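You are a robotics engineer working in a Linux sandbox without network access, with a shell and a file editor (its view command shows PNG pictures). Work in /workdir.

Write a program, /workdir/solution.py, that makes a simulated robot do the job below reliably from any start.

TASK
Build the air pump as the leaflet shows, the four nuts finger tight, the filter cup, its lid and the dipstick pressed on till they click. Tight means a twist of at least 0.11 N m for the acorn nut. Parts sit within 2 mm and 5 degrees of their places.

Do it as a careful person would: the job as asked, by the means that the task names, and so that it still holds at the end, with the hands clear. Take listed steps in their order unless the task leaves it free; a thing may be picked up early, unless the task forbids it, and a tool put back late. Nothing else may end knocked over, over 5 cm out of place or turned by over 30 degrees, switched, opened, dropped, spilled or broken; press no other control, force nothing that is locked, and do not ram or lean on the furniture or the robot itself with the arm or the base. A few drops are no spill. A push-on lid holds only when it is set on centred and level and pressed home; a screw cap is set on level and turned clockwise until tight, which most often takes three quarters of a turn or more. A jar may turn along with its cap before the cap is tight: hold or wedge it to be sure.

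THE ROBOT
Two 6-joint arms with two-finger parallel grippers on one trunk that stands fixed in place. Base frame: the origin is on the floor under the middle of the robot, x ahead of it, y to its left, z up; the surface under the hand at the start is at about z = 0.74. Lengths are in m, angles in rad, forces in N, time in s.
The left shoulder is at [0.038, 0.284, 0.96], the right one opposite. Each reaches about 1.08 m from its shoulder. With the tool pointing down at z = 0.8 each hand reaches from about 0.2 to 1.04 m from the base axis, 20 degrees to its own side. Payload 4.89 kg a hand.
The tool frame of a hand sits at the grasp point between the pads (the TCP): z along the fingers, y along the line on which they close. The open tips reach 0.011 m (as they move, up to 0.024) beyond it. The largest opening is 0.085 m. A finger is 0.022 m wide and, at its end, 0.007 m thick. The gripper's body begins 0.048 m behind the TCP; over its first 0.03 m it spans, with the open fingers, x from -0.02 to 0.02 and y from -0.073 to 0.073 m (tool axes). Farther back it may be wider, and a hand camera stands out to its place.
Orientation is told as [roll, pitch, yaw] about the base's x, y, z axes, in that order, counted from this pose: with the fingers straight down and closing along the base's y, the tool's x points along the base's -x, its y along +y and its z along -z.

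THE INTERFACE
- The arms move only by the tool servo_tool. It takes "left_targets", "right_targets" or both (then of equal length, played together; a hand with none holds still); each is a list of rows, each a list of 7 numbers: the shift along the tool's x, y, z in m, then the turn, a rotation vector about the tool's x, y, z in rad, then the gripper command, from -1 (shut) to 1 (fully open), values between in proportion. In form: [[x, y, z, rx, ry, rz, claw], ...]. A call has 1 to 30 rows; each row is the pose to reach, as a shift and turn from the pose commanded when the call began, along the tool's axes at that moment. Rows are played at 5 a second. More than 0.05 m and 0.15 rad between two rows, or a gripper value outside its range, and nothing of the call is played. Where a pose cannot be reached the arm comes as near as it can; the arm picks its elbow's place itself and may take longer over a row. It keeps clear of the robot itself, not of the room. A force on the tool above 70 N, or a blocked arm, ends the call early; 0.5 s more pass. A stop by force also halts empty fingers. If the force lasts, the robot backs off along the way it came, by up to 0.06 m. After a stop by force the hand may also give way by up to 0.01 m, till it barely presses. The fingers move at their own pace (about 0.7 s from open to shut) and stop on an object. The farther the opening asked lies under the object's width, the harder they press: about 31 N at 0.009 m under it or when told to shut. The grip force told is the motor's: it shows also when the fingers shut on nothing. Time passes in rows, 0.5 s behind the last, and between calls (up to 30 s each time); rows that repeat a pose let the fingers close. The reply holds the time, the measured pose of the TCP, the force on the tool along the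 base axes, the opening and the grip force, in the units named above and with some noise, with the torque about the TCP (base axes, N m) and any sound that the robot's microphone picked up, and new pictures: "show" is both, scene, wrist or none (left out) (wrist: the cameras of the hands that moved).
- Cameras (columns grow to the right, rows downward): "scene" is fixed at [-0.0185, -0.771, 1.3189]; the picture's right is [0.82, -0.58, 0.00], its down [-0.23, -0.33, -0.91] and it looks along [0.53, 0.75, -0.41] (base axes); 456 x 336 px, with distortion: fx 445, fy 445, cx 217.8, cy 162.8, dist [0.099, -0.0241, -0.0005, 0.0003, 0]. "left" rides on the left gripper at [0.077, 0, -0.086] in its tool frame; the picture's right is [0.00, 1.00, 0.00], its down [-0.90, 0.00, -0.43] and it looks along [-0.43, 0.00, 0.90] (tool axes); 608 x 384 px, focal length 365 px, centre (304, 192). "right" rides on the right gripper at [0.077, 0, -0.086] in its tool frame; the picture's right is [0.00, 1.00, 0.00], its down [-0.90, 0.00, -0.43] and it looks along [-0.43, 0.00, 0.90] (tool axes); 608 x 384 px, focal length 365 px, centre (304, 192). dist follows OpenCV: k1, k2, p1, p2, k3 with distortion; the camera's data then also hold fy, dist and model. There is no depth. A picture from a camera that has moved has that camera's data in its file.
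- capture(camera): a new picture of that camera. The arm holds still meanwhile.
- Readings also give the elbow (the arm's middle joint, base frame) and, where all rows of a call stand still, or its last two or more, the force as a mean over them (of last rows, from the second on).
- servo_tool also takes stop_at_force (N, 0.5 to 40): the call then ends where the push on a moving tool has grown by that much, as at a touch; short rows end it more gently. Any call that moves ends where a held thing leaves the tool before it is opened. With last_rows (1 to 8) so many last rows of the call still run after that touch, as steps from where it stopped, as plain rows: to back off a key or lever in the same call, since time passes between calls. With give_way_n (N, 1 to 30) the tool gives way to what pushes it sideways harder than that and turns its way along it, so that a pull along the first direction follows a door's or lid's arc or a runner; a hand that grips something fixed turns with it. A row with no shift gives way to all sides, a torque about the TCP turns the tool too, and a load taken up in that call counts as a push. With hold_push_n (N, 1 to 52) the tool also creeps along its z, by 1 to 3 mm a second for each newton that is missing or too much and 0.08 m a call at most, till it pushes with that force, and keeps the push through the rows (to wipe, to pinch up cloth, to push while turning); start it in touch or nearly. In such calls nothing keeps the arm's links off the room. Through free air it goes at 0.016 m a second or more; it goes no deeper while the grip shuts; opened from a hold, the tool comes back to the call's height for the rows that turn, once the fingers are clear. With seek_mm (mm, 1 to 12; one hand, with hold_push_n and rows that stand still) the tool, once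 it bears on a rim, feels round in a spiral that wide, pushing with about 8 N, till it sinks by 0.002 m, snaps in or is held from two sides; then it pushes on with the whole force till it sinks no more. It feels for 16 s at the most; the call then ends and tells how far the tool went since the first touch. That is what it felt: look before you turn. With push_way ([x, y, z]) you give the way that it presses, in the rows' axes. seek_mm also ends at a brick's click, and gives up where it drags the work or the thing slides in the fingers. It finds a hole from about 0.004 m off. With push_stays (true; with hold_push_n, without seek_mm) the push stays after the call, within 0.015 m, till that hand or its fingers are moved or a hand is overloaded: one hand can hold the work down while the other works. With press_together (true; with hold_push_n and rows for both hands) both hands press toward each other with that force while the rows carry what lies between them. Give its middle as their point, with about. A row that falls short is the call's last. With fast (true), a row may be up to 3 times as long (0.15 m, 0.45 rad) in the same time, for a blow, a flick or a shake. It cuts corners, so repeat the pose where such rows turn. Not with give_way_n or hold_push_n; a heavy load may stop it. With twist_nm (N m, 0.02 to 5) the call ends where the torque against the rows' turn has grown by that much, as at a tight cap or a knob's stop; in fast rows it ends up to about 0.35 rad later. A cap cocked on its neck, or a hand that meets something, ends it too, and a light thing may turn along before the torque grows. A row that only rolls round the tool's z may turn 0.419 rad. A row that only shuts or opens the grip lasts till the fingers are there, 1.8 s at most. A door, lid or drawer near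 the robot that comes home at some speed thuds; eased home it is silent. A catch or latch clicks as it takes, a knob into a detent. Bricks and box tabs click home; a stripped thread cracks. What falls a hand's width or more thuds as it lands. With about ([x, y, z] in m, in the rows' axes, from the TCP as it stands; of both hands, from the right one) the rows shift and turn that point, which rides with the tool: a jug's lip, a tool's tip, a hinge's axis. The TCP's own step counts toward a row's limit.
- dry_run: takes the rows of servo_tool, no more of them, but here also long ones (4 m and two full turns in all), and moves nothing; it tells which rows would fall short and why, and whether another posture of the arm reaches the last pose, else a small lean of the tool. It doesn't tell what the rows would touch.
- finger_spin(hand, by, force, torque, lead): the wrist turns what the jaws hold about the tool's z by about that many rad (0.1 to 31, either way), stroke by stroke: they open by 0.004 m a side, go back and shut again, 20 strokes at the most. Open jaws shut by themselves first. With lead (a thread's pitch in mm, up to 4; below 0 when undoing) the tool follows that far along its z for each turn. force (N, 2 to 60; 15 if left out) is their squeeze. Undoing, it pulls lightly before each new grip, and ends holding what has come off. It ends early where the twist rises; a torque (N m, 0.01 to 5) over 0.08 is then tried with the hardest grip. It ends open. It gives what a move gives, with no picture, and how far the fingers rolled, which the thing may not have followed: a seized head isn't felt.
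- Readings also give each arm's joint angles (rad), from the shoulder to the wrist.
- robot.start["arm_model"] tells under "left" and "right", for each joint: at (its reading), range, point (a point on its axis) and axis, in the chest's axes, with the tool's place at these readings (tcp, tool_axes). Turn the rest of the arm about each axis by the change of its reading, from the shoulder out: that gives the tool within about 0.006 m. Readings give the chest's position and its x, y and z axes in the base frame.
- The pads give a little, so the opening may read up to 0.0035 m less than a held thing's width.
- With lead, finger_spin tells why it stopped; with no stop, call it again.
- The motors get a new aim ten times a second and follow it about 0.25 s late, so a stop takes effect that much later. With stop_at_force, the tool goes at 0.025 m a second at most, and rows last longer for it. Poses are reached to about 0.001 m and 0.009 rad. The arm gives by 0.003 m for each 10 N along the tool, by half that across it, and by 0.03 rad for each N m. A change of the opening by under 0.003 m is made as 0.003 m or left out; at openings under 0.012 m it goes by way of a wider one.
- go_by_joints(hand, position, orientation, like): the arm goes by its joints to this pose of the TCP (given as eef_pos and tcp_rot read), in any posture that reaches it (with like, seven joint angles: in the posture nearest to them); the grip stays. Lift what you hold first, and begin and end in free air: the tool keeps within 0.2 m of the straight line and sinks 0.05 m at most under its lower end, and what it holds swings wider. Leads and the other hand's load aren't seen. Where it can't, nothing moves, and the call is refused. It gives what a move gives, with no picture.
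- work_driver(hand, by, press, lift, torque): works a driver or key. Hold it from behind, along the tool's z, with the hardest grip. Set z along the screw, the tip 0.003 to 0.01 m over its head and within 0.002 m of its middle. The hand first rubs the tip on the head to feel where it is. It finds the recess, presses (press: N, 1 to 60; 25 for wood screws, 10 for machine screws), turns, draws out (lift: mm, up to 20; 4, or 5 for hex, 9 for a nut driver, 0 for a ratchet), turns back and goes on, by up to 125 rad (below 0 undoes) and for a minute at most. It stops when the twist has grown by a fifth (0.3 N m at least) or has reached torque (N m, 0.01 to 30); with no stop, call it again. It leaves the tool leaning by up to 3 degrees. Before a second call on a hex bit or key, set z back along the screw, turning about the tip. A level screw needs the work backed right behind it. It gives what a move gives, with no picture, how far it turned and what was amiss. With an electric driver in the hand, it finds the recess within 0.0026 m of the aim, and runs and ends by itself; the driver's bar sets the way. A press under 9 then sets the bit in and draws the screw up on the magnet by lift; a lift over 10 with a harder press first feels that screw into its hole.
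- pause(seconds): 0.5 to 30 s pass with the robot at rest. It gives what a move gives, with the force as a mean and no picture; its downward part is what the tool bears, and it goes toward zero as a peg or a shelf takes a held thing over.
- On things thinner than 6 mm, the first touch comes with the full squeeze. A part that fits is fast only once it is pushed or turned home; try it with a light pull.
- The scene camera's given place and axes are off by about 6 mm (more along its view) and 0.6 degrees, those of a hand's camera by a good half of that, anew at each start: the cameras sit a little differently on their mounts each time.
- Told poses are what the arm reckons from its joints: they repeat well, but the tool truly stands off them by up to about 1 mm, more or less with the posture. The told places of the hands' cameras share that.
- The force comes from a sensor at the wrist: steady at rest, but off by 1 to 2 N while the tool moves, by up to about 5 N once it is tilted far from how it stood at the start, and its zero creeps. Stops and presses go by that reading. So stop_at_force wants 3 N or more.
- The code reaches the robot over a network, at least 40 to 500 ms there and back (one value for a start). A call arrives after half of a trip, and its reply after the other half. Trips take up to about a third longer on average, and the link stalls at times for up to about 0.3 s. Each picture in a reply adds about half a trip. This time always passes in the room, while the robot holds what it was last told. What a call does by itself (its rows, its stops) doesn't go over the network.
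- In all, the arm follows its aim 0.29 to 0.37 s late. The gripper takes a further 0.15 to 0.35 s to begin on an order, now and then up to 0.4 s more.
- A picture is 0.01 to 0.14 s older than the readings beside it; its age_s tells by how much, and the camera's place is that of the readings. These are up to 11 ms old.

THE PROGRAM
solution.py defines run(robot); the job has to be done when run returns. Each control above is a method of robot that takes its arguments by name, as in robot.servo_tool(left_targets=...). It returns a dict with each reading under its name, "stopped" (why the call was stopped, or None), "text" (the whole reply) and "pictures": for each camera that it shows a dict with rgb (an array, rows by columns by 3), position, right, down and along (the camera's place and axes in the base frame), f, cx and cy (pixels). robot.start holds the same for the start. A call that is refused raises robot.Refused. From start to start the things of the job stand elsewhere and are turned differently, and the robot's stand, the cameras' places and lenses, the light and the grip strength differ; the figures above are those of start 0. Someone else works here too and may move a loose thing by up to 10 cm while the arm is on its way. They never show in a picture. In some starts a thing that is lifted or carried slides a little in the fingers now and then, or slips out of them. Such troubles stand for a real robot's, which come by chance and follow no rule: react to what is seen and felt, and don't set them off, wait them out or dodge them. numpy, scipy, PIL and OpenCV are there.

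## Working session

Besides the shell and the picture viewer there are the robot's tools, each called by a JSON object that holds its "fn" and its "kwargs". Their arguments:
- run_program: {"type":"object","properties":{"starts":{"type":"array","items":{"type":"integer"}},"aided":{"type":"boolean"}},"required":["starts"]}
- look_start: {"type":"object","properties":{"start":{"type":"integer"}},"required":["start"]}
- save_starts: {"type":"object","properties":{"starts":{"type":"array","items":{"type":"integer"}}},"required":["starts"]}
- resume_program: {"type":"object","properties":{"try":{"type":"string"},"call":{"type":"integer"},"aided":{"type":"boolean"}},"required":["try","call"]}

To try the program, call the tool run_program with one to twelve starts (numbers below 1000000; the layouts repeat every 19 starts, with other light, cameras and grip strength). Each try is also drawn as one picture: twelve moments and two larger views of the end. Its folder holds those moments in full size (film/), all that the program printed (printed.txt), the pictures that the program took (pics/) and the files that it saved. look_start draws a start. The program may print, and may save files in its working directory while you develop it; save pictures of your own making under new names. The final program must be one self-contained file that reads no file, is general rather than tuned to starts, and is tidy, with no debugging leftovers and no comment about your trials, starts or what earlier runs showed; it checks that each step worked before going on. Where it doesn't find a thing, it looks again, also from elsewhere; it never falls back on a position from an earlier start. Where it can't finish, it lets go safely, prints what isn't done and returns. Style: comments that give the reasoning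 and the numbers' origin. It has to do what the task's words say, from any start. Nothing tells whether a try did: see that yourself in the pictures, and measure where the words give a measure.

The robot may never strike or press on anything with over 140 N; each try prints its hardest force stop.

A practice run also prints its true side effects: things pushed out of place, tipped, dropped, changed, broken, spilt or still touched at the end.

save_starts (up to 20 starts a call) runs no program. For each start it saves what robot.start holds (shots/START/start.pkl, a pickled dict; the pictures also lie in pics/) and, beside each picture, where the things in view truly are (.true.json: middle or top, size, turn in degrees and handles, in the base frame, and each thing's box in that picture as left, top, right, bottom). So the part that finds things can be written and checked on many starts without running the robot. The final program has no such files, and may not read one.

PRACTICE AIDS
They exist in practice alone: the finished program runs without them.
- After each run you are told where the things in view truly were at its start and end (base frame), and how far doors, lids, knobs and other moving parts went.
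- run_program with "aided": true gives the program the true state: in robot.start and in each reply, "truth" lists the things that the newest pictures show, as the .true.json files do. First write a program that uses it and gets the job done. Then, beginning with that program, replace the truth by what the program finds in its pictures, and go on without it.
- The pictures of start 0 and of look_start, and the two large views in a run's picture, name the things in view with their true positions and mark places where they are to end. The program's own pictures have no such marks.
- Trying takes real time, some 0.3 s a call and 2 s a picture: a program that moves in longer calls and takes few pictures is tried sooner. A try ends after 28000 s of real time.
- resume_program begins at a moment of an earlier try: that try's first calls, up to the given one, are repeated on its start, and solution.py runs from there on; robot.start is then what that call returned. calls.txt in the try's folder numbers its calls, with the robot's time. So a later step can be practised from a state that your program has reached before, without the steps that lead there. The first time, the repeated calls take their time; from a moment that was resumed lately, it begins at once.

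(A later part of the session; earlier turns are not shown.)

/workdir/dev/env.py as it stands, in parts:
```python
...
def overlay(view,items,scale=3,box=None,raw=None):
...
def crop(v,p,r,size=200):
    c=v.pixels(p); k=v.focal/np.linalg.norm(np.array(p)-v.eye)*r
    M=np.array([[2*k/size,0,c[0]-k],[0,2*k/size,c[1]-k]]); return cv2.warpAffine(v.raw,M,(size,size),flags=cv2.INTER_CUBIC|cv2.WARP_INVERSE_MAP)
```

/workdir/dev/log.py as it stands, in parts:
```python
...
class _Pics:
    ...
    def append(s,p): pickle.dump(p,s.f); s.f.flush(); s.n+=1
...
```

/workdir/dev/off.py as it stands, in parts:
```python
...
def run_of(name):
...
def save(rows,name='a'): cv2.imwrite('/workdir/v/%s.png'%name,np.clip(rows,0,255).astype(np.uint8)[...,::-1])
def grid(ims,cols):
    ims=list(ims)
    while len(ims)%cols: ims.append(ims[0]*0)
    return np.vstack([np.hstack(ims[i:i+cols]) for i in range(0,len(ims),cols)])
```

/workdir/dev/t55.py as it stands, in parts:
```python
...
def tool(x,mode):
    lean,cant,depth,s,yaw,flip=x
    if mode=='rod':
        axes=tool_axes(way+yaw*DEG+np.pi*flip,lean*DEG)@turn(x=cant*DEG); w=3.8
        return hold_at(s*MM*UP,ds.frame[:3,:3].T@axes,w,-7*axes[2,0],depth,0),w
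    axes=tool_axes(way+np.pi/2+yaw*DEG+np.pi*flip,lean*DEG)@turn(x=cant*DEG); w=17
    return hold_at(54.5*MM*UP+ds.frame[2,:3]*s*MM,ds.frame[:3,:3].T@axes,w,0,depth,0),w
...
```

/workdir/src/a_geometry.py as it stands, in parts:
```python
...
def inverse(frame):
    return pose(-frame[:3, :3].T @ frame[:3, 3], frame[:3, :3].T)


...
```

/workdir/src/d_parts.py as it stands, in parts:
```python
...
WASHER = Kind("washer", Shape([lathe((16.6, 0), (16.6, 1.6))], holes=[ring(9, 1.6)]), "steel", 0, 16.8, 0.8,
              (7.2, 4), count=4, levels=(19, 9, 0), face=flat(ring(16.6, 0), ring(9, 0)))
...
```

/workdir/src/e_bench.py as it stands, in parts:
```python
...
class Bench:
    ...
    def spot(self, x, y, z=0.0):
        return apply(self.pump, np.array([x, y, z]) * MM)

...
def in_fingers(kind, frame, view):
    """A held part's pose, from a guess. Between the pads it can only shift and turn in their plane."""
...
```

{"fn": "run_program", "kwargs": {"starts": [198,201,202,199,208,196,193,204,194,207], "aided": true}}

```text
start 198: the program ran to its end; ended at 2141 s after 695 calls; force stops 0; side effects: none; picture: runs/029_start198/film.png
truly, at the start (base frame, m): base gasket middle [0.58, 0.278, 0.762], turned -94.0 degrees; copper gasket middle [0.483, 0.389, 0.762], turned -94.0 degrees; head gasket middle [0.583, 0.399, 0.762], turned -87.0 degrees; valve plate middle [0.485, 0.277, 0.765], turned -90.0 degrees; finned cylinder middle [0.433, 0.006, 0.77], turned 100.0 degrees; intake valve middle [0.393, -0.139, 0.748], turned 38.0 degrees; outlet valve middle [0.348, 0.022, 0.748], turned -22.0 degrees; cylinder head middle [0.389, 0.364, 0.756], turned 67.0 degrees; stud washer middle [0.585, -0.065, 0.76], turned -90.0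 degrees; stud washer middle [0.584, -0.131, 0.75], turned -88.0 degrees; stud washer middle [0.585, -0.165, 0.76], turned -90.0 degrees; stud washer middle [0.585, -0.215, 0.76], turned -90.0 degrees; filter element middle [0.597, -0.318, 0.751], turned -146.0 degrees; acorn nut middle [0.506, -0.257, 0.747], turned -21.0 degrees; acorn nut middle [0.621, -0.042, 0.747], turned -21.0 degrees; acorn nut middle [0.646, 0.116, 0.747], turned -161.0 degrees
truly, at the end (base frame, m): base gasket middle [0.54, 0.08, 0.826], turned -90.0 degrees; copper gasket middle [0.54, 0.08, 0.887], turned -91.0 degrees; head gasket middle [0.54, 0.08, 0.897], turned -90.0 degrees; valve plate middle [0.54, 0.079, 0.892], turned -90.0 degrees; finned cylinder middle [0.54, 0.08, 0.856], turned 90.0 degrees; cylinder head middle [0.54, 0.071, 0.914], turned -90.0 degrees; acorn nut middle [0.56, 0.111, 0.936], turned 164.0 degrees; acorn nut middle [0.521, 0.111, 0.936], turned 97.0 degrees; acorn nut middle [0.521, 0.049, 0.936], turned 100.0 degrees; filter cup middle [0.54, 0.083, 0.933], turned 32.0 degrees; filter lid middle [0.54, 0.083, 0.947], turned 69.0 degrees; oil dipstick middle [0.488, 0.08, 0.789], turned -170.0 degrees; rotor vane middle [0.46, -0.621, 0.762], turned 0.0 degrees; rotor vane middle [0.46, -0.585, 0.762], turned 0.0 degrees; cylinder liner middle [0.58, -0.735, 0.758], turned -50.0 degrees; end plate middle [0.58, -0.62, 0.747], turned -115.0 degrees
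Trying again: the left hand was stopped: stopped in row 7 (left hand): the held thing left the tool; the commanded pose is now the measured one.
Trying again: the fingers did not close on the washer.
Trying again: the right hand was stopped: stopped in row 15 (right hand): the held thing left the tool; the commanded pose is now the measured one.
Trying again: the right hand was stopped: stopped in row 12 (right hand): the held thing left the tool; the commanded pose is now the measured one.
Trying again: the acorn nut is not where it was.
The pump is built.

start 201: the program ran to its end; ended at 4851 s after 1615 calls; force stops 0; side effects: none; picture: runs/029_start201/film.png
truly, at the start (base frame, m): base gasket middle [0.481, 0.178, 0.762], turned -100.0 degrees; copper gasket middle [0.395, 0.294, 0.762], turned -74.0 degrees; head gasket middle [0.48, 0.292, 0.762], turned -90.0 degrees; valve plate middle [0.385, 0.177, 0.765], turned -90.0 degrees; finned cylinder middle [0.301, 0.06, 0.77], turned 135.0 degrees; outlet valve middle [0.355, -0.311, 0.748], turned -102.0 degrees; cylinder head middle [0.284, 0.355, 0.756], turned -88.0 degrees; filter element middle [0.493, -0.105, 0.751], turned -88.0 degrees; acorn nut middle [0.38, -0.208, 0.747], turned -19.0 degrees; acorn nut middle [0.445, -0.231, 0.747], turned 148.0 degrees; acorn nut middle [0.394, -0.118, 0.747], turned -71.0 degrees; acorn nut middle [0.257, -0.03, 0.747], turned 76.0 degrees; filter cup middle [0.493, 0.083, 0.749], turned -32.0 degrees; filter lid middle [0.371, -0.393, 0.754], turned -106.0 degrees; oil dipstick middle [0.298, -0.128, 0.75], turned -15.0 degrees; gear leaflet middle [0.676, -0.24, 0.873], turned 90.0 degrees
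truly, at the end (base frame, m): valve plate middle [0.441, -0.02, 0.892], turned -90.0 degrees; finned cylinder middle [0.44, -0.02, 0.856], turned 90.0 degrees; cylinder head middle [0.441, -0.029, 0.914], turned -90.0 degrees; stud washer middle [0.418, 0.012, 0.933], turned -102.0 degrees; filter cup middle [0.493, 0.083, 0.749], turned -32.0 degrees; filter lid middle [0.371, -0.393, 0.754], turned -106.0 degrees; rotor vane middle [0.36, -0.685, 0.762], turned 0.0 degrees; rotor vane middle [0.36, -0.721, 0.762], turned 0.0 degrees; end plate middle [0.48, -0.72, 0.747], turned -115.0 degrees; cylinder liner middle [0.48, -0.835, 0.758], turned -50.0 degrees
Trying again: the fingers did not close on the washer.
Trying again: the fingers did not close on the washer.
Trying again: the fingers did not close on the washer.
Trying again: the washer is not on its seat.
Trying again: the washer is not where it was.
Trying again: the washer is not where it was.
Trying again: the washer is not where it was.
Trying again: the washer is not where it was.
Trying again: the washer is not where it was.
Trying again: the washer is not where it was.
Trying again: the washer is not where it was.
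Trying again: the washer is not where it was.
Trying again: the washer is not where it was.
Trying again: the washer is not where it was.
Trying again: the washer is not where it was.
Trying again: the left hand fell short.
Trying again: the washer is not where it was.
Trying again: the washer is not where it was.
Trying again: the washer is not where it was.
Trying again: the washer is not where it was.
Trying again: the washer is not where it was.
Trying again: the washer is not where it was.
Trying again: the washer is not where it was.
Trying again: the washer is not where it was.
Trying again: the right hand fell short.
Trying again: the washer is not where it was.
Trying again: the washer is not where it was.
Trying again: the washer is not where it was.
Trying again: the washer is not where it was.
Stopped: the washer could not be fitted.
Not fitted: washer, acorn nut, filter cup, filter element, filter lid, dipstick.

start 202: the program ran to its end; ended at 1995 s after 592 calls; force stops 0; side effects: none; picture: runs/029_start202/film.png
truly, at the start (base frame, m): base gasket middle [0.83, 0.427, 0.762], turned -90.0 degrees; copper gasket middle [0.735, 0.542, 0.762], turned -90.0 degrees; head gasket middle [0.837, 0.535, 0.762], turned -94.0 degrees; valve plate middle [0.746, 0.437, 0.765], turned -76.0 degrees; finned cylinder middle [0.683, 0.188, 0.77], turned -97.0 degrees; intake valve middle [0.669, 0.098, 0.748], turned 58.0 degrees; outlet valve middle [0.782, 0.347, 0.748], turned -71.0 degrees; cylinder head middle [0.669, 0.655, 0.756], turned 36.0 degrees; stud washer middle [0.835, 0.085, 0.76], turned -90.0 degrees; stud washer middle [0.835, 0.035, 0.76], turned -90.0 degrees; stud washer middle [0.835, -0.015, 0.76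], turned -90.0 degrees; stud washer middle [0.835, -0.065, 0.76], turned -90.0 degrees; filter element middle [0.886, 0.19, 0.751], turned -45.0 degrees; acorn nut middle [0.882, 0.302, 0.747], turned 114.0 degrees; acorn nut middle [0.638, 0.322, 0.747], turned 81.0 degrees; acorn nut middle [0.618, 0.146, 0.747], turned -117.0 degrees
truly, at the end (base frame, m): base gasket middle [0.79, 0.23, 0.826], turned -89.0 degrees; copper gasket middle [0.79, 0.23, 0.887], turned -90.0 degrees; valve plate middle [0.79, 0.23, 0.892], turned -90.0 degrees; finned cylinder middle [0.79, 0.23, 0.856], turned -90.0 degrees; cylinder head middle [0.79, 0.221, 0.914], turned -90.0 degrees; acorn nut middle [0.771, 0.261, 0.936], turned -19.0 degrees; acorn nut middle [0.81, 0.199, 0.936], turned -23.0 degrees; acorn nut middle [0.771, 0.199, 0.936], turned -15.0 degrees; filter cup middle [0.79, 0.234, 0.933], turned 44.0 degrees; filter lid middle [0.79, 0.234, 0.947], turned 60.0 degrees; oil dipstick middle [0.891, 0.225, 0.75], turned 11.0 degrees
Trying again: the acorn nut is not where it was.
Trying again: the fingers did not close on the dipstick.
Trying again: the dipstick is not where it was.
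Stopped: there is no way to grip the dipstick where it lies.
Not fitted: dipstick.

start 199: the program ran to its end; ended at 1169 s after 473 calls; force stops 0; side effects: none; picture: runs/029_start199/film.png
truly, at the start (base frame, m): base gasket middle [0.476, 0.129, 0.762], turned -99.0 degrees; copper gasket middle [0.399, 0.237, 0.762], turned -87.0 degrees; head gasket middle [0.48, 0.242, 0.762], turned -90.0 degrees; valve plate middle [0.385, 0.127, 0.765], turned -90.0 degrees; finned cylinder middle [0.311, -0.04, 0.77], turned 112.0 degrees; intake valve middle [0.367, -0.15, 0.748], turned 140.0 degrees; outlet valve middle [0.299, -0.262, 0.748], turned 97.0 degrees; cylinder head middle [0.343, 0.361, 0.756], turned 177.0 degrees; stud washer middle [0.485, -0.215, 0.76], turned -90.0 degrees; stud washer middle [0.485, -0.265, 0.76], turned -90.0 degrees; stud washer middle [0.485, -0.315, 0.76], turned -90.0 degrees; filter element middle [0.436, -0.447, 0.751], turned -89.0 degrees; acorn nut middle [0.332, -0.408, 0.747], turned 78.0 degrees; acorn nut middle [0.514, -0.01, 0.747], turned 74.0 degrees; acorn nut middle [0.422, -0.337, 0.747], turned 40.0 degrees; acorn nut middle [0.293, -0.206, 0.747], turned -89.0 degrees
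truly, at the end (base frame, m): copper gasket middle [0.568, 0.046, 0.741], turned -115.0 degrees; head gasket middle [0.48, 0.242, 0.762], turned -90.0 degrees; valve plate middle [0.385, 0.127, 0.765], turned -90.0 degrees; finned cylinder middle [0.44, -0.07, 0.856], turned 90.0 degrees; intake valve middle [0.367, -0.15, 0.748], turned 140.0 degrees; outlet valve middle [0.299, -0.262, 0.748], turned 97.0 degrees; cylinder head middle [0.343, 0.361, 0.756], turned 177.0 degrees; stud washer middle [0.485, -0.315, 0.76], turned -90.0 degrees; stud washer middle [0.485, -0.365, 0.76], turned -90.0 degrees; filter element middle [0.436, -0.447, 0.751], turned -89.0 degrees; acorn nut middle [0.332, -0.408, 0.747], turned 78.0 degrees; acorn nut middle [0.422, -0.337, 0.747], turned 40.0 degrees; acorn nut middle [0.293, -0.206, 0.747], turned -89.0 degrees; filter cup middle [0.522, -0.136, 0.749], turned -78.0 degrees; filter lid middle [0.426, -0.238, 0.754], turned -51.0 degrees; oil dipstick middle [0.514, -0.453, 0.75], turned 21.0 degrees
Trying again: the right hand was stopped: stopped in row 7 (right hand): the held thing left the tool; the commanded pose is now the measured one.
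Trying again: the fingers did not close on the copper gasket.
Trying again: the right hand was stopped: stopped in row 1 (right hand): the held thing left the tool; the commanded pose is now the measured one.
Trying again: the fingers did not close on the copper gasket.
Trying again: the fingers did not close on the copper gasket.
Trying again: the fingers did not close on the copper gasket.
Trying again: the fingers did not close on the copper gasket.
Trying again: the fingers did not close on the copper gasket.
Trying again: the fingers did not close on the copper gasket.
Trying again: the fingers did not close on the copper gasket.
Trying again: the fingers did not close on the copper gasket.
Trying again: the fingers did not close on the copper gasket.
Trying again: the fingers did not close on the copper gasket.
Trying again: the fingers did not close on the copper gasket.
Trying again: the fingers did not close on the copper gasket.
Trying again: the fingers did not close on the copper gasket.
Trying again: the fingers did not close on the copper gasket.
Trying again: the fingers did not close on the copper gasket.
Trying again: the right hand was stopped: stopped in row 1 (right hand): the held thing left the tool; the commanded pose is now the measured one.
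Trying again: the fingers did not close on the copper gasket.
Trying again: the fingers did not close on the copper gasket.
Trying again: the fingers did not close on the copper gasket.
Trying again: the fingers did not close on the copper gasket.
Trying again: the fingers did not close on the copper gasket.
Trying again: the fingers did not close on the copper gasket.
Trying again: the fingers did not close on the copper gasket.
Trying again: the fingers did not close on the copper gasket.
Trying again: the fingers did not close on the copper gasket.
Trying again: the fingers did not close on the copper gasket.
Trying again: the right hand was stopped: stopped in row 6 (right hand): the held thing left the tool; the commanded pose is now the measured one.
Stopped: the copper gasket could not be fitted.
Not fitted: copper gasket, valve plate, intake valve, outlet valve, head gasket, cylinder head, washer, acorn nut, filter cup, filter element, filter lid, dipstick.

start 208: the program ran to its end; ended at 2220 s after 666 calls; force stops 0; side effects: none; picture: runs/029_start208/film.png
truly, at the start (base frame, m): base gasket middle [0.479, 0.274, 0.762], turned -99.0 degrees; copper gasket middle [0.379, 0.397, 0.762], turned -93.0 degrees; head gasket middle [0.486, 0.395, 0.762], turned -89.0 degrees; valve plate middle [0.386, 0.285, 0.765], turned -86.0 degrees; finned cylinder middle [0.317, 0.133, 0.77], turned 119.0 degrees; intake valve middle [0.285, -0.146, 0.748], turned 170.0 degrees; outlet valve middle [0.273, -0.045, 0.748], turned -138.0 degrees; cylinder head middle [0.393, 0.511, 0.756], turned 164.0 degrees; stud washer middle [0.485, -0.065, 0.76], turned -90.0 degrees; stud washer middle [0.485, -0.115, 0.76], turned -90.0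 degrees; stud washer middle [0.485, -0.165, 0.76], turned -90.0 degrees; stud washer middle [0.485, -0.215, 0.76], turned -90.0 degrees; filter element middle [0.432, -0.178, 0.751], turned 171.0 degrees; acorn nut middle [0.42, -0.234, 0.747], turned -148.0 degrees; acorn nut middle [0.539, -0.217, 0.747], turned 129.0 degrees; acorn nut middle [0.448, -0.033, 0.747], turned -167.0 degrees
truly, at the end (base frame, m): copper gasket middle [0.441, 0.08, 0.887], turned -90.0 degrees; head gasket middle [0.441, 0.08, 0.897], turned -90.0 degrees; valve plate middle [0.441, 0.079, 0.892], turned -90.0 degrees; finned cylinder middle [0.44, 0.08, 0.856], turned 90.0 degrees; cylinder head middle [0.441, 0.071, 0.914], turned -90.0 degrees; stud washer middle [0.46, 0.049, 0.924], turned -72.0 degrees; stud washer middle [0.459, 0.111, 0.924], turned -74.0 degrees; stud washer middle [0.42, 0.049, 0.924], turned -73.0 degrees; stud washer middle [0.421, 0.111, 0.924], turned -74.0 degrees; filter element middle [0.441, 0.084, 0.944], turned -130.0 degrees; acorn nut middle [0.46, 0.111, 0.936], turned -137.0 degrees; acorn nut middle [0.421, 0.049, 0.936], turned -137.0 degrees; acorn nut middle [0.421, 0.111, 0.936], turned 155.0 degrees; acorn nut middle [0.46, 0.049, 0.936], turned 153.0 degrees; filter cup middle [0.441, 0.084, 0.933], turned -134.0 degrees; filter lid middle [0.441, 0.084, 0.947], turned 85.0 degrees
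Trying again: the fingers did not close on the intake valve.
Trying again: the intake valve is not where it was.
Trying again: the dipstick does not go onto its seat.
Trying again: the dipstick is not where it was.
The pump is built.

start 196: the program ran to its end; ended at 2259 s after 767 calls; force stops 0; side effects: none; picture: runs/029_start196/film.png
truly, at the start (base frame, m): base gasket middle [0.63, 0.227, 0.762], turned -90.0 degrees; copper gasket middle [0.554, 0.334, 0.761], turned -93.0 degrees; head gasket middle [0.63, 0.342, 0.762], turned -90.0 degrees; valve plate middle [0.537, 0.221, 0.765], turned -97.0 degrees; finned cylinder middle [0.428, 0.049, 0.77], turned -74.0 degrees; intake valve middle [0.702, -0.145, 0.748], turned 45.0 degrees; outlet valve middle [0.513, 0.034, 0.748], turned 68.0 degrees; cylinder head middle [0.435, 0.224, 0.756], turned -122.0 degrees; stud washer middle [0.635, -0.115, 0.76], turned -90.0 degrees; stud washer middle [0.635, -0.165, 0.76], turned -90.0 degrees; stud washer middle [0.635, -0.215, 0.76], turned -90.0 degrees; stud washer middle [0.635, -0.265, 0.76], turned -90.0 degrees; filter element middle [0.566, -0.265, 0.751], turned -3.0 degrees; acorn nut middle [0.595, 0.109, 0.747], turned 73.0 degrees; acorn nut middle [0.389, -0.071, 0.747], turned 12.0 degrees; acorn nut middle [0.523, -0.107, 0.747], turned 87.0 degrees
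truly, at the end (base frame, m): head gasket middle [0.59, 0.03, 0.897], turned -91.0 degrees; valve plate middle [0.59, 0.03, 0.892], turned -90.0 degrees; finned cylinder middle [0.59, 0.03, 0.856], turned -90.0 degrees; cylinder head middle [0.591, 0.021, 0.914], turned -90.0 degrees; stud washer middle [0.571, 0.061, 0.924], turned -107.0 degrees; filter element middle [0.591, 0.034, 0.944], turned 71.0 degrees; acorn nut middle [0.571, 0.061, 0.936], turned -82.0 degrees; acorn nut middle [0.61, 0.061, 0.936], turned 42.0 degrees; acorn nut middle [0.57, -0.001, 0.936], turned 45.0 degrees; filter cup middle [0.591, 0.034, 0.933], turned -99.0 degrees; filter lid middle [0.591, 0.034, 0.947], turned 16.0 degrees; rotor vane middle [0.51, -0.671, 0.762], turned 0.0 degrees; rotor vane middle [0.51, -0.635, 0.762], turned 0.0 degrees
Trying again: the finned cylinder is not where it was.
Trying again: the washer does not go onto its seat.
Trying again: the washer is not where it was.
Trying again: the left hand was stopped: stopped in row 7 (left hand): the held thing left the tool; the commanded pose is now the measured one.
Trying again: the right hand was stopped: stopped in row 3 (right hand): the held thing left the tool; the commanded pose is now the measured one.
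Trying again: the right hand was stopped: stopped in row 5 (right hand): the held thing left the tool; the commanded pose is now the measured one.
Trying again: the right hand was stopped: stopped in row 15 (right hand): the held thing left the tool; the commanded pose is now the measured one.
Trying again: the right hand has no free way.
The pump is built.

start 193: the program ran to its end; ended at 2066 s after 700 calls; force stops 0; side effects: none; picture: runs/029_start193/film.png
truly, at the start (base frame, m): base gasket middle [0.631, 0.234, 0.762], turned -89.0 degrees; copper gasket middle [0.542, 0.335, 0.762], turned -79.0 degrees; head gasket middle [0.625, 0.335, 0.762], turned -87.0 degrees; valve plate middle [0.554, 0.221, 0.764], turned -95.0 degrees; finned cylinder middle [0.467, 0.021, 0.77], turned -155.0 degrees; intake valve middle [0.484, -0.058, 0.748], turned 44.0 degrees; outlet valve middle [0.475, -0.117, 0.748], turned 56.0 degrees; cylinder head middle [0.418, 0.302, 0.756], turned -112.0 degrees; stud washer middle [0.635, -0.115, 0.76], turned -90.0 degrees; stud washer middle [0.635, -0.165, 0.76], turned -90.0 degrees; stud washer middle [0.635, -0.215, 0.76], turned -90.0 degrees; stud washer middle [0.635, -0.265, 0.76], turned -90.0 degrees; filter element middle [0.582, -0.169, 0.751], turned -69.0 degrees; acorn nut middle [0.588, -0.08, 0.747], turned 90.0 degrees; acorn nut middle [0.6, -0.244, 0.747], turned -8.0 degrees; acorn nut middle [0.569, -0.309, 0.747], turned 83.0 degrees
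truly, at the end (base frame, m): copper gasket middle [0.591, 0.03, 0.887], turned -90.0 degrees; head gasket middle [0.591, 0.03, 0.897], turned -90.0 degrees; valve plate middle [0.591, 0.03, 0.892], turned -90.0 degrees; finned cylinder middle [0.59, 0.03, 0.856], turned 90.0 degrees; cylinder head middle [0.591, 0.021, 0.914], turned -90.0 degrees; stud washer middle [0.571, -0.001, 0.924], turned -57.0 degrees; stud washer middle [0.61, 0.061, 0.924], turned 30.0 degrees; stud washer middle [0.57, 0.061, 0.924], turned -41.0 degrees; acorn nut middle [0.609, -0.001, 0.936], turned 150.0 degrees; acorn nut middle [0.571, 0.061, 0.936], turned -26.0 degrees; acorn nut middle [0.57, -0.001, 0.936], turned 161.0 degrees; acorn nut middle [0.61, 0.061, 0.936], turned 163.0 degrees; filter cup middle [0.591, 0.034, 0.933], turned 177.0 degrees; filter lid middle [0.591, 0.034, 0.947], turned 158.0 degrees; oil dipstick middle [0.538, 0.03, 0.789], turned 180.0 degrees; rotor vane middle [0.51, -0.671, 0.762], turned 0.0 degrees
Trying again: the finned cylinder is not where it was.
Trying again: the right hand was stopped: stopped in row 11 (right hand): the held thing left the tool; the commanded pose is now the measured one.
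Trying again: the right hand was stopped: stopped in row 10 (right hand): the held thing left the tool; the commanded pose is now the measured one.
Trying again: the left hand was stopped: stopped in row 7 (left hand): the held thing left the tool; the commanded pose is now the measured one.
Trying again: the left hand fell short.
Trying again: a finger met something over the acorn nut.
Trying again: a finger met something over the acorn nut.
The pump is built.

start 204: the program ran to its end; ended at 2066 s after 665 calls; force stops 0; side effects: none; picture: runs/029_start204/film.png
truly, at the start (base frame, m): base gasket middle [0.489, 0.172, 0.762], turned -91.0 degrees; copper gasket middle [0.384, 0.292, 0.762], turned -95.0 degrees; head gasket middle [0.468, 0.299, 0.762], turned -91.0 degrees; valve plate middle [0.396, 0.183, 0.765], turned -92.0 degrees; finned cylinder middle [0.324, -0.034, 0.77], turned -10.0 degrees; intake valve middle [0.282, -0.331, 0.748], turned -6.0 degrees; outlet valve middle [0.337, 0.066, 0.748], turned -81.0 degrees; cylinder head middle [0.353, 0.407, 0.756], turned 14.0 degrees; stud washer middle [0.485, -0.165, 0.76], turned -90.0 degrees; stud washer middle [0.485, -0.215, 0.76], turned -90.0 degrees; filter element middle [0.418, -0.171, 0.751], turned 60.0 degrees; acorn nut middle [0.484, 0.091, 0.747], turned 69.0 degrees; acorn nut middle [0.519, -0.084, 0.747], turned 175.0 degrees; acorn nut middle [0.33, -0.242, 0.747], turned 11.0 degrees; acorn nut middle [0.411, -0.249, 0.747], turned 55.0 degrees; filter cup middle [0.525, -0.41, 0.749], turned 159.0 degrees
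truly, at the end (base frame, m): valve plate middle [0.439, -0.019, 0.892], turned -90.0 degrees; finned cylinder middle [0.44, -0.02, 0.856], turned -90.0 degrees; cylinder head middle [0.44, -0.028, 0.914], turned -90.0 degrees; filter element middle [0.44, -0.015, 0.944], turned 156.0 degrees; acorn nut middle [0.421, -0.051, 0.936], turned -17.0 degrees; acorn nut middle [0.459, -0.051, 0.936], turned 96.0 degrees; acorn nut middle [0.459, 0.011, 0.936], turned 46.0 degrees; acorn nut middle [0.421, 0.011, 0.936], turned -144.0 degrees; filter cup middle [0.44, -0.016, 0.933], turned -96.0 degrees; filter lid middle [0.44, -0.016, 0.947], turned -124.0 degrees; oil dipstick middle [0.388, -0.02, 0.789], turned -176.0 degrees; rotor vane middle [0.36, -0.685, 0.762], turned 0.0 degrees; rotor vane middle [0.36, -0.721, 0.762], turned 0.0 degrees; end plate middle [0.48, -0.72, 0.747], turned -115.0 degrees; cylinder liner middle [0.48, -0.835, 0.758], turned -50.0 degrees
Trying again: the intake valve is not where it was.
Trying again: the right hand was stopped: stopped in row 7 (right hand): the held thing left the tool; the commanded pose is now the measured one.
Trying again: the right hand was stopped: stopped in row 8 (right hand): the held thing left the tool; the commanded pose is now the measured one.
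The pump is built.

start 194: the program ran to its end; ended at 3254 s after 1122 calls; force stops 0; side effects: none; picture: runs/029_start194/film.png
truly, at the start (base frame, m): base gasket middle [0.482, 0.181, 0.762], turned -86.0 degrees; copper gasket middle [0.394, 0.3, 0.762], turned -85.0 degrees; head gasket middle [0.48, 0.295, 0.762], turned -86.0 degrees; valve plate middle [0.386, 0.17, 0.765], turned -95.0 degrees; intake valve middle [0.395, -0.129, 0.748], turned 156.0 degrees; outlet valve middle [0.4, -0.179, 0.748], turned -44.0 degrees; cylinder head middle [0.306, -0.019, 0.756], turned -45.0 degrees; stud washer middle [0.485, -0.165, 0.76], turned -90.0 degrees; stud washer middle [0.485, -0.215, 0.76], turned -90.0 degrees; stud washer middle [0.485, -0.265, 0.76], turned -90.0 degrees; stud washer middle [0.485, -0.315, 0.76], turned -90.0 degrees; filter element middle [0.443, -0.118, 0.751], turned 106.0 degrees; acorn nut middle [0.409, -0.267, 0.747], turned -10.0 degrees; acorn nut middle [0.347, -0.402, 0.747], turned -27.0 degrees; acorn nut middle [0.549, -0.178, 0.747], turned 126.0 degrees; filter cup middle [0.297, -0.127, 0.749], turned 83.0 degrees
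truly, at the end (base frame, m): base gasket middle [0.44, -0.02, 0.826], turned -90.0 degrees; copper gasket middle [0.44, -0.02, 0.887], turned -90.0 degrees; head gasket middle [0.44, -0.02, 0.897], turned -90.0 degrees; valve plate middle [0.44, -0.02, 0.892], turned 90.0 degrees; finned cylinder middle [0.44, -0.02, 0.856], turned -90.0 degrees; cylinder head middle [0.44, -0.029, 0.914], turned -90.0 degrees; stud washer middle [0.459, -0.051, 0.924], turned -88.0 degrees; stud washer middle [0.459, 0.011, 0.924], turned -87.0 degrees; stud washer middle [0.42, -0.051, 0.924], turned -75.0 degrees; stud washer middle [0.42, 0.011, 0.924], turned -73.0 degrees; acorn nut middle [0.46, 0.011, 0.936], turned 44.0 degrees; acorn nut middle [0.421, -0.051, 0.936], turned -134.0 degrees; acorn nut middle [0.46, -0.051, 0.936], turned 157.0 degrees; filter cup middle [0.44, -0.016, 0.933], turned 143.0 degrees; filter lid middle [0.44, -0.016, 0.947], turned -96.0 degrees; oil dipstick middle [0.388, -0.02, 0.789], turned 101.0 degrees
Trying again: the finned cylinder does not go onto its seat.
Trying again: the left hand was stopped: stopped in row 6 (left hand): the held thing left the tool; the commanded pose is now the measured one.
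Trying again: the left hand was stopped: stopped in row 1 (left hand): the held thing left the tool; the commanded pose is now the measured one.
Trying again: the finned cylinder does not go onto its seat.
Trying again: the finned cylinder does not go onto its seat.
Trying again: the finned cylinder does not go onto its seat.
Trying again: the finned cylinder does not go onto its seat.
Trying again: the finned cylinder does not go onto its seat.
Trying again: the finned cylinder does not go onto its seat.
Trying again: the finned cylinder does not go onto its seat.
Trying again: the finned cylinder does not go onto its seat.
Trying again: the finned cylinder does not go onto its seat.
The pump is built.

start 207: the program ran to its end; ended at 2026 s after 745 calls; force stops 0; side effects: none; picture: runs/029_start207/film.png
truly, at the start (base frame, m): base gasket middle [0.63, 0.177, 0.762], turned -90.0 degrees; copper gasket middle [0.554, 0.3, 0.76], turned -89.0 degrees; head gasket middle [0.629, 0.292, 0.762], turned -90.0 degrees; valve plate middle [0.555, 0.174, 0.764], turned -87.0 degrees; finned cylinder middle [0.453, 0.08, 0.77], turned 100.0 degrees; intake valve middle [0.588, -0.167, 0.748], turned -109.0 degrees; outlet valve middle [0.449, -0.245, 0.748], turned -163.0 degrees; cylinder head middle [0.424, 0.313, 0.756], turned 105.0 degrees; stud washer middle [0.635, -0.165, 0.76], turned -90.0 degrees; stud washer middle [0.635, -0.215, 0.76], turned -90.0 degrees; stud washer middle [0.635, -0.265, 0.76], turned -90.0 degrees; stud washer middle [0.635, -0.315, 0.76], turned -90.0 degrees; filter element middle [0.62, -0.492, 0.751], turned 12.0 degrees; acorn nut middle [0.602, 0.069, 0.747], turned 16.0 degrees; acorn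 nut middle [0.681, -0.285, 0.747], turned 149.0 degrees; acorn nut middle [0.41, -0.312, 0.747], turned -78.0 degrees
truly, at the end (base frame, m): base gasket middle [0.59, -0.02, 0.826], turned -90.0 degrees; copper gasket middle [0.59, -0.02, 0.887], turned -90.0 degrees; head gasket middle [0.59, -0.02, 0.897], turned -89.0 degrees; valve plate middle [0.59, -0.02, 0.892], turned -90.0 degrees; finned cylinder middle [0.59, -0.02, 0.856], turned 90.0 degrees; cylinder head middle [0.59, -0.029, 0.914], turned -90.0 degrees; acorn nut middle [0.61, -0.051, 0.936], turned 156.0 degrees; acorn nut middle [0.571, 0.011, 0.936], turned -20.0 degrees; acorn nut middle [0.61, 0.011, 0.936], turned 166.0 degrees; acorn nut middle [0.571, -0.051, 0.936], turned 168.0 degrees; filter cup middle [0.59, -0.016, 0.933], turned 103.0 degrees; filter lid middle [0.59, -0.016, 0.947], turned 141.0 degrees; oil dipstick middle [0.538, -0.02, 0.79], turned 167.0 degrees; rotor vane middle [0.51, -0.685, 0.762], turned 0.0 degrees; rotor vane middle [0.51, -0.721, 0.762], turned 0.0 degrees
Trying again: the right hand was stopped: stopped in row 6 (right hand): the held thing left the tool; the commanded pose is now the measured one.
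Trying again: the right hand fell short.
Trying again: the right hand fell short.
Trying again: the right hand fell short.
Trying again: the right hand has no free way.
Stopped: the dipstick is on, but not fast.
Not fitted: .
```

```bash
cd /workdir; f=runs/029_start199/log.txt; n=$(grep -n "===== copper" $f | cut -d: -f1); tail -n +$n $f | grep -v "settle\|recover ok\| ease " | head -52 | cut -c1-200 | sed 's/stopped=stopped in//; s/; the commanded pose is now the measured one//; s/joints allow.*//'
```

```text
  202.0 ===== copper gasket calls 75
  202.0 choose right  straight=True cost 1.7 open 70 pick [-41.2 307.4  33.1] side-87 lean0 place [  0.    0.  170.1] side-90 lean0 
  207.5 update #25 [-41.  306.9  21. ] yaw3 tilt0.0 score 0.90 err[-0.3 -0.9 -0.3] tilt0 
  207.5 choose right  straight=True cost 1.7 open 70 pick [-41.  306.9  33.1] side-87 lean0 place [  0.    0.  170.1] side-90 lean0 
  213.2 update #26 [-40.9 306.6  20.8] yaw3 tilt0.0 score 0.85 err[-0.2 -1.2 -0.5] tilt0 
  218.2 feel False by 12.5 -> [-40.7 306.1  33.1] F[0.6 0.2 0.3] 
  219.7 grip ask 48.0 gap 58.0 force 25 
  223.8 note right  row 7 (right hand): the held thing left the tool heard=None rolled=None at [ 80.4 154.2  57.7] gap 48.4 
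  223.8   ! bring Mishap the right hand was stopped: stopped in row 7 (right hand): the held thing left the tool
  226.4 grip ask 54.4 gap 54.4 force 0 
  227.6 trace from [ 80.6 154.   57.8]
  231.2 recognise #[27] copper gasket [ 38.7 218.7   9. ] yaw172 tilt0.0 0.79 err[-0.7 -1.3 -0.3] tilt0 
  231.2 trace False [1.1s]
  231.2 choose right  straight=True cost 4.0 open 70 pick [ 36.3 201.1  33.2] side-98 lean18 place [  0.  -17.7 170.2] side-90 lean18 
  235.5 update #28 [ 38.5 218.6  10.1] yaw172 tilt1.5 score 0.79 err[-0.9 -1.4  0.8] tilt0 
  235.5 choose right  straight=True cost 3.9 open 70 pick [ 41.6 240.   30.6] side-98 lean8 place [  0.   21.1 168.1] side-90 lean9 
  240.5 update #29 [ 38.3 218.4   8.8] yaw172 tilt0.0 score 0.79 err[-1.2 -1.6 -0.5] tilt0 
  243.7 feel False by 13.4 -> [ 41.2 239.7  30.1] F[1.  0.1 0.1] 
  245.5 note right  row 1 (right hand): the held thing left the tool heard=None rolled=None at [ 41.4 239.9  32.2] gap 48.8 
  245.5 grip ask 48.0 gap 48.8 force 0 
  248.2 grip ask 54.8 gap 54.8 force 0 
  249.4 choose right  straight=True cost 4.0 open 70 pick [ 35.8 200.8  33. ] side-98 lean18 place [  0.  -17.7 170.2] side-90 lean18 
  253.2 update #30 [ 39.5 218.6  10. ] yaw171 tilt1.2 score 0.81 err[ 0.1 -1.3  0.7] tilt0 [1.0s]
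  253.2 choose right  straight=True cost 3.9 open 70 pick [ 36.7 200.8  32.1] side-99 lean19 place [  0.  -18.5 168.8] side-90 lean18 
  258.1 update #31 [ 39.3 218.6   9. ] yaw172 tilt0.0 score 0.80 err[-0.1 -1.3 -0.3] tilt0 
  261.5 feel False by 22.1 -> [ 36.9 200.   30.2] F[ 0.2  0.4 -0.2] 
  263.6 grip ask 48.0 gap 57.2 force 27 
  264.5 note right  row 1 (right hand): the held thing left the tool heard=None rolled=None at [ 36.3 200.3  54.6] gap 47.2 
  267.1 grip ask 53.2 gap 53.2 force 0 
  268.3 trace from [ 36.2 200.3  54.8]
  286.4 recognise #[32] copper gasket [ 36.9 219.5   9. ] yaw170 tilt0.0 0.84 err[-0.5 -0.5 -0.3] tilt0 
  286.4 trace False [1.2s]
  286.4 choose left  straight=True cost 3.9 open 70 pick [ 33.8 202.   33.2] side80 lean18 place [  0.  -17.7 170.2] side90 lean18 
  291.6 update #33 [ 36.7 219.5   9. ] yaw170 tilt0.0 score 0.78 err[-0.8 -0.4 -0.3] tilt0 [1.1s]
  291.6 choose left  straight=True cost 3.9 open 70 pick [ 33.6 202.1  33.2] side80 lean18 place [  0.  -17.7 170.2] side90 lean18 
  297.7 update #34 [ 37.3 219.7   8.8] yaw170 tilt0.0 score 0.76 err[-0.1 -0.2 -0.5] tilt0 
  302.0 feel False by 19.6 -> [ 34.5 202.   33.5] F[-0.2  0.8 -0.1] 
  303.6 grip ask 48.0 gap 48.4 force 0 
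  306.4 grip ask 54.4 gap 54.4 force 0 
  307.6 choose left  straight=True cost 4.0 open 70 pick [ 40.4 237.1  33. ] side80 lean18 place [  0.   17.7 170.2] side90 lean18 
  311.9 update #35 [ 38.  219.2   9. ] yaw170 tilt0.0 score 0.77 err[-0.5 -0.8 -0.3] tilt0 
  311.9 choose left  straight=True cost 4.0 open 70 pick [ 40.9 236.6  33.2] side80 lean18 place [  0.   17.7 170.2] side90 lean18 
  317.6 update #36 [ 37.4 219.5   9. ] yaw170 tilt0.0 score 0.73 err[-1.1 -0.4 -0.3] tilt0 
  320.8 feel False by 19.6 -> [ 39.7 237.   32.6] F[-0.2 -0.3  0.5] 
  322.4 grip ask 48.0 gap 48.4 force 1 
  325.1 grip ask 54.4 gap 54.4 force 0 
  326.4 choose left  straight=True cost 4.0 open 70 pick [ 34.4 202.1  33.1] side-100 lean18 place [  0.  -17.7 170.2] side-90 lean18 
  330.4 update #37 [ 40.5 219.1   9. ] yaw168 tilt0.0 score 0.80 err[-1.  -0.8 -0.3] tilt0 
  330.4 choose left  straight=True cost 4.0 open 70 pick [ 36.9 201.8  33.2] side-102 lean18 place [  0.  -17.7 170.2] side-90 lean18 
  339.2 update #38 [ 40.6 219.    9. ] yaw168 tilt0.0 score 0.80 err[-0.8 -1.  -0.3] tilt0 
  342.4 feel False by 19.6 -> [ 37.5 201.5  33.4] F[-0.2  0.8  0.2] 
  343.9 grip ask 48.0 gap 48.8 force 0 
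```

```bash
cd /workdir && cat > dev/lg.sh <<'E'
#!/bin/bash
# lg.sh RUN FROMTIME TOTIME [maxlines]
awk -v a=$2 -v b=$3 '$1+0>=a && $1+0<=b' /workdir/runs/$1/log.txt | grep -v "settle\|recover ok\| ease \|  ! [a-z]* Mishap the [a-z]* hand was" | sed 's/stopped=stopped in//; s/; the commanded pose is now the measured one//; s/[a-z]* joints allow[^|]*//; s/heard=None rolled=None//; s/  */ /g; s/\[ /[/g' | cut -c1-${5:-170} | head -${4:-60}
E
chmod +x dev/lg.sh; grep -c pinch runs/029_start199/log.txt; grep -n "pinch" runs/029_start*/log.txt | cut -d: -f1 | uniq -c; grep "=====\|Mishap" runs/029_start201/log.txt | sed -n '8,22p' | cut -c1-100
```

```text
1
      4 runs/029_start196/log.txt
      4 runs/029_start198/log.txt
      1 runs/029_start199/log.txt
     22 runs/029_start201/log.txt
  421.4 ===== cylinder head calls 173
  513.1 ===== washer calls 212
  548.3 ===== washer calls 230
  581.4 ===== washer calls 247
  613.0 ===== washer calls 263
  850.3   ! confirm Mishap the washer is not on its seat
  883.4   ! update Mishap the washer is not where it was
 1411.3   ! update Mishap the washer is not where it was
 1554.5   ! update Mishap the washer is not where it was
 1697.3   ! update Mishap the washer is not where it was
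 2145.7   ! update Mishap the washer is not where it was
 2331.1   ! update Mishap the washer is not where it was
 2372.4   ! update Mishap the washer is not where it was
 2395.8   ! update Mishap the washer is not where it was
 2609.0   ! update Mishap the washer is not where it was
```

```bash
cd /workdir && dev/lg.sh 029_start201 613 900 90 | grep -v "choose.*pinch" ; dev/lg.sh 029_start201 613 620 2
```

```text
 613.0 seen_on #63 off [0.1 -0.5 -0.2] tilt 0.1 seat:err[0.8 0.5 -0.1] tilt0 
 613.0 ===== washer calls 263
 621.1 update #64 [46.8 -210.3 9. ] yaw0 tilt0.0 score 0.92 err[1.2 0.2 0.4] tilt0 
 628.0 update #65 [46.7 -210.8 9.4] yaw0 tilt0.0 score 0.85 err[1.2 -0.3 0.8] tilt0 
 632.0 feel True by 8.4 -> [47.4 -217.3 34.5] F[-0.6 0.5 0. ] 
 634.2 play {'hold_push_n': 4} F[-1.1 1.5 4.1] at [47.6 -217.2 34.5] 
 636.3 note left row 1 (left hand): the held thing left the tool at [47.9 -217.2 36.9] gap 6.1 
 636.3 grip ask 6.8 gap 6.1 force 0 
 639.3 grip ask 12.1 gap 12.0 force 0 
 647.3 update #66 [47.6 -210.3 9. ] yaw0 tilt0.0 score 0.85 err[1. 0.2 0.4] tilt0 
 655.5 update #67 [47.3 -210.4 9.2] yaw0 tilt0.0 score 0.81 err[0.7 0.1 0.6] tilt0 
 660.6 feel True by 8.4 -> [44.7 -216.2 34.4] F[-1.5 -0.1 0.1] 
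 662.8 play {'hold_push_n': 4} F[-1.8 0.7 3.8] at [44.8 -216. 34.4] 
 665.4 grip ask 6.8 gap 6.5 force 0 
 669.2 grip ask 12.5 gap 12.3 force 0 
 677.6 update #68 [51.3 -213.2 9. ] yaw0 tilt0.0 score 0.93 err[0.7 0.3 0.4] tilt0 
 687.7 update #69 [51.4 -212.7 9.2] yaw0 tilt0.0 score 0.92 err[0.8 0.8 0.6] tilt0 
 691.9 feel True by 8.4 -> [48.4 -217.8 34.6] F[-0.9 0.6 0.5] 
 694.1 play {'hold_push_n': 4} F[-2. 1.3 4.7] at [48.7 -218. 34.4] 
 696.3 note left row 1 (left hand): the held thing left the tool at [48.6 -218.3 37.1] gap 6.5 
 696.3 grip ask 6.8 gap 6.5 force 0 
 699.3 grip ask 12.5 gap 12.3 force 0 
 706.8 update #70 [51.9 -213.3 9. ] yaw0 tilt0.0 score 0.90 err[0.3 0.2 0.4] tilt0 
 715.5 update #71 [52.4 -213.5 9.4] yaw0 tilt0.0 score 0.87 err[0.8 -0. 0.7] tilt0 
 719.7 feel True by 8.4 -> [58.2 -215.5 34.5] F[0.3 1.6 0.6] 
 721.9 play {'hold_push_n': 4} F[-0.3 2.3 3.9] at [58.2 -215.6 34.4] 
 723.9 grip ask 6.8 gap 16.3 force 26 
 731.3 in_fingers #72 moved(tool) [-0.1 0.1 -0. ] rot [-0. -0.2 -0. ] support 0.76 (was 0.73) err[1.4 0.4 0.6] tilt0 
 734.8 feel True by 20.0 -> [51.2 -196.9 44.9] F[0.4 1.8 1.5] 
 736.4 grip ask 23.3 gap 23.2 force 0 
 737.6 put_down [45. -195.2 19. ] yaw-0 tilt0.0 
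 737.6 choose left straight=True cost 1.3 open 29 pick [45. -195.2 37. ] side135 lean0 place [-19.5 31. 207.5] side150 lean0 
 743.3 update #73 [44.5 -195. 19. ] yaw0 tilt0.0 score 0.93 err[0.9 0.5 0.4] tilt0 
 743.3 choose left straight=True cost 1.3 open 29 pick [44.5 -195. 37. ] side150 lean0 place [-19.5 31. 207.5] side165 lean0 
 749.1 update #74 [44.8 -195.5 19.2] yaw0 tilt0.0 score 0.92 err[1.2 -0. 0.6] tilt0 
 752.1 feel False by 11.0 -> [44.9 -195.4 37.6] F[-0.3 0.5 -0.3] 
 753.6 grip ask 6.8 gap 16.7 force 26 
 761.6 bring at [-19.5 31. 220.9] side165 lean0 
 762.9 in_fingers #75 moved(tool) [-0.2 -0. -1. ] rot [-0. 11.7 -0. ] support 0.67 (was 0.29) err[0.8 0.1 -1.3] tilt1 
 769.9 feel True by 14.0 -> [-23. 31.4 208.7] F[-0.1 1.4 0.7] 
 771.2 feel True by 3.6 -> [-23. 31.4 208.6] F[-0.2 1.7 0.9] 
 788.8 play {'hold_push_n': 10, 'seek_mm': 3} F[-4.5 -0.5 7.7] at [-23.7 32.8 208.1] | the left tool went since the first touch: [-0.0006, 0.0014, -0.0003] 
 795.3 lower False lacking 1.9 goal over seat 6.0 
 798.5 bring at [-22.6 32.8 219.5] side150 lean12 
 799.9 in_fingers #76 moved(tool) [-0.8 0. -0.1] rot [-0. 0.7 0. ] support 0.47 (was 0.18) err[2.2 -0.5 -3.8] tilt11 
 803.3 feel True by 14.0 -> [-23.4 33.3 207.9] F[-0.1 1.7 1. ] 
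 803.3 lower True lacking 0.6 goal over seat 7.0 
 805.4 grip ask 23.7 gap 23.2 force 0 
 823.2 seen_on #79 False seat:err[2.7 -0.6 -8.1] tilt58 
 832.1 feel True by 24.4 -> [-19.7 30.8 221.7] F[-0.3 1.2 2.3] 
 833.3 tamp done 
 850.3 seen_on #82 False seat:err[2.7 -0.6 -8.1] tilt58 
 850.3 ! confirm Mishap the washer is not on its seat
 853.4 grip ask 16.4 gap 16.3 force 0 
 854.7 trace from [-19.5 31. 183.5]
 872.4 seen_on #85 False seat:err[2.7 -0.6 -8.1] tilt58 
 877.6 recognise #[86] washer [-17.6 -28.8 195.4] yaw0 tilt0.0 0.78 err[1.7 2.6 11.8] tilt0 
 877.6 trace False [1.3s]
 877.6 choose left straight=True cost 1.2 open 29 pick [-17.6 -28.8 213.4] side-150 lean0 place [-19.5 31. 207.5] side-150 lean0 
 883.4 ! update Mishap the washer is not where it was
 887.4 grip ask 22.3 gap 22.4 force 0 
 888.7 trace from [-17.6 -28.8 196.2]
 613.0 seen_on #63 off [0.1 -0.5 -0.2] tilt 0.1 seat:err[0.8 0.5 -0.1] tilt0 
 613.0 ===== washer calls 263
```

```bash
cd /workdir/dev && cat > t58.py <<'E'
from off import *
b,P,V=run_of('029_start201')
ims=[]
for n in (62,75,76):
    v=V[n]; name,tool,rough=v.p['held']; f0=v.tool@inverse(tool); f=in_fingers(WASHER,f0,v)
    ims+=[crop(v,f0[:3,3],.018,330),cv2.resize(overlay(v,[(WASHER.shape,f0)],4,box=90,raw=v.raw),(330,330)),cv2.resize(overlay(v,[(WASHER.shape,f)],4,box=90,raw=v.raw),(330,330))]
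    ims.append(crop(V[{62:77,75:79,76:81}[n]],b.spot(-19.5,31,190),.018,330))
save(grid(ims,4))
E
python3 t58.py
```

```text
(no output)
```

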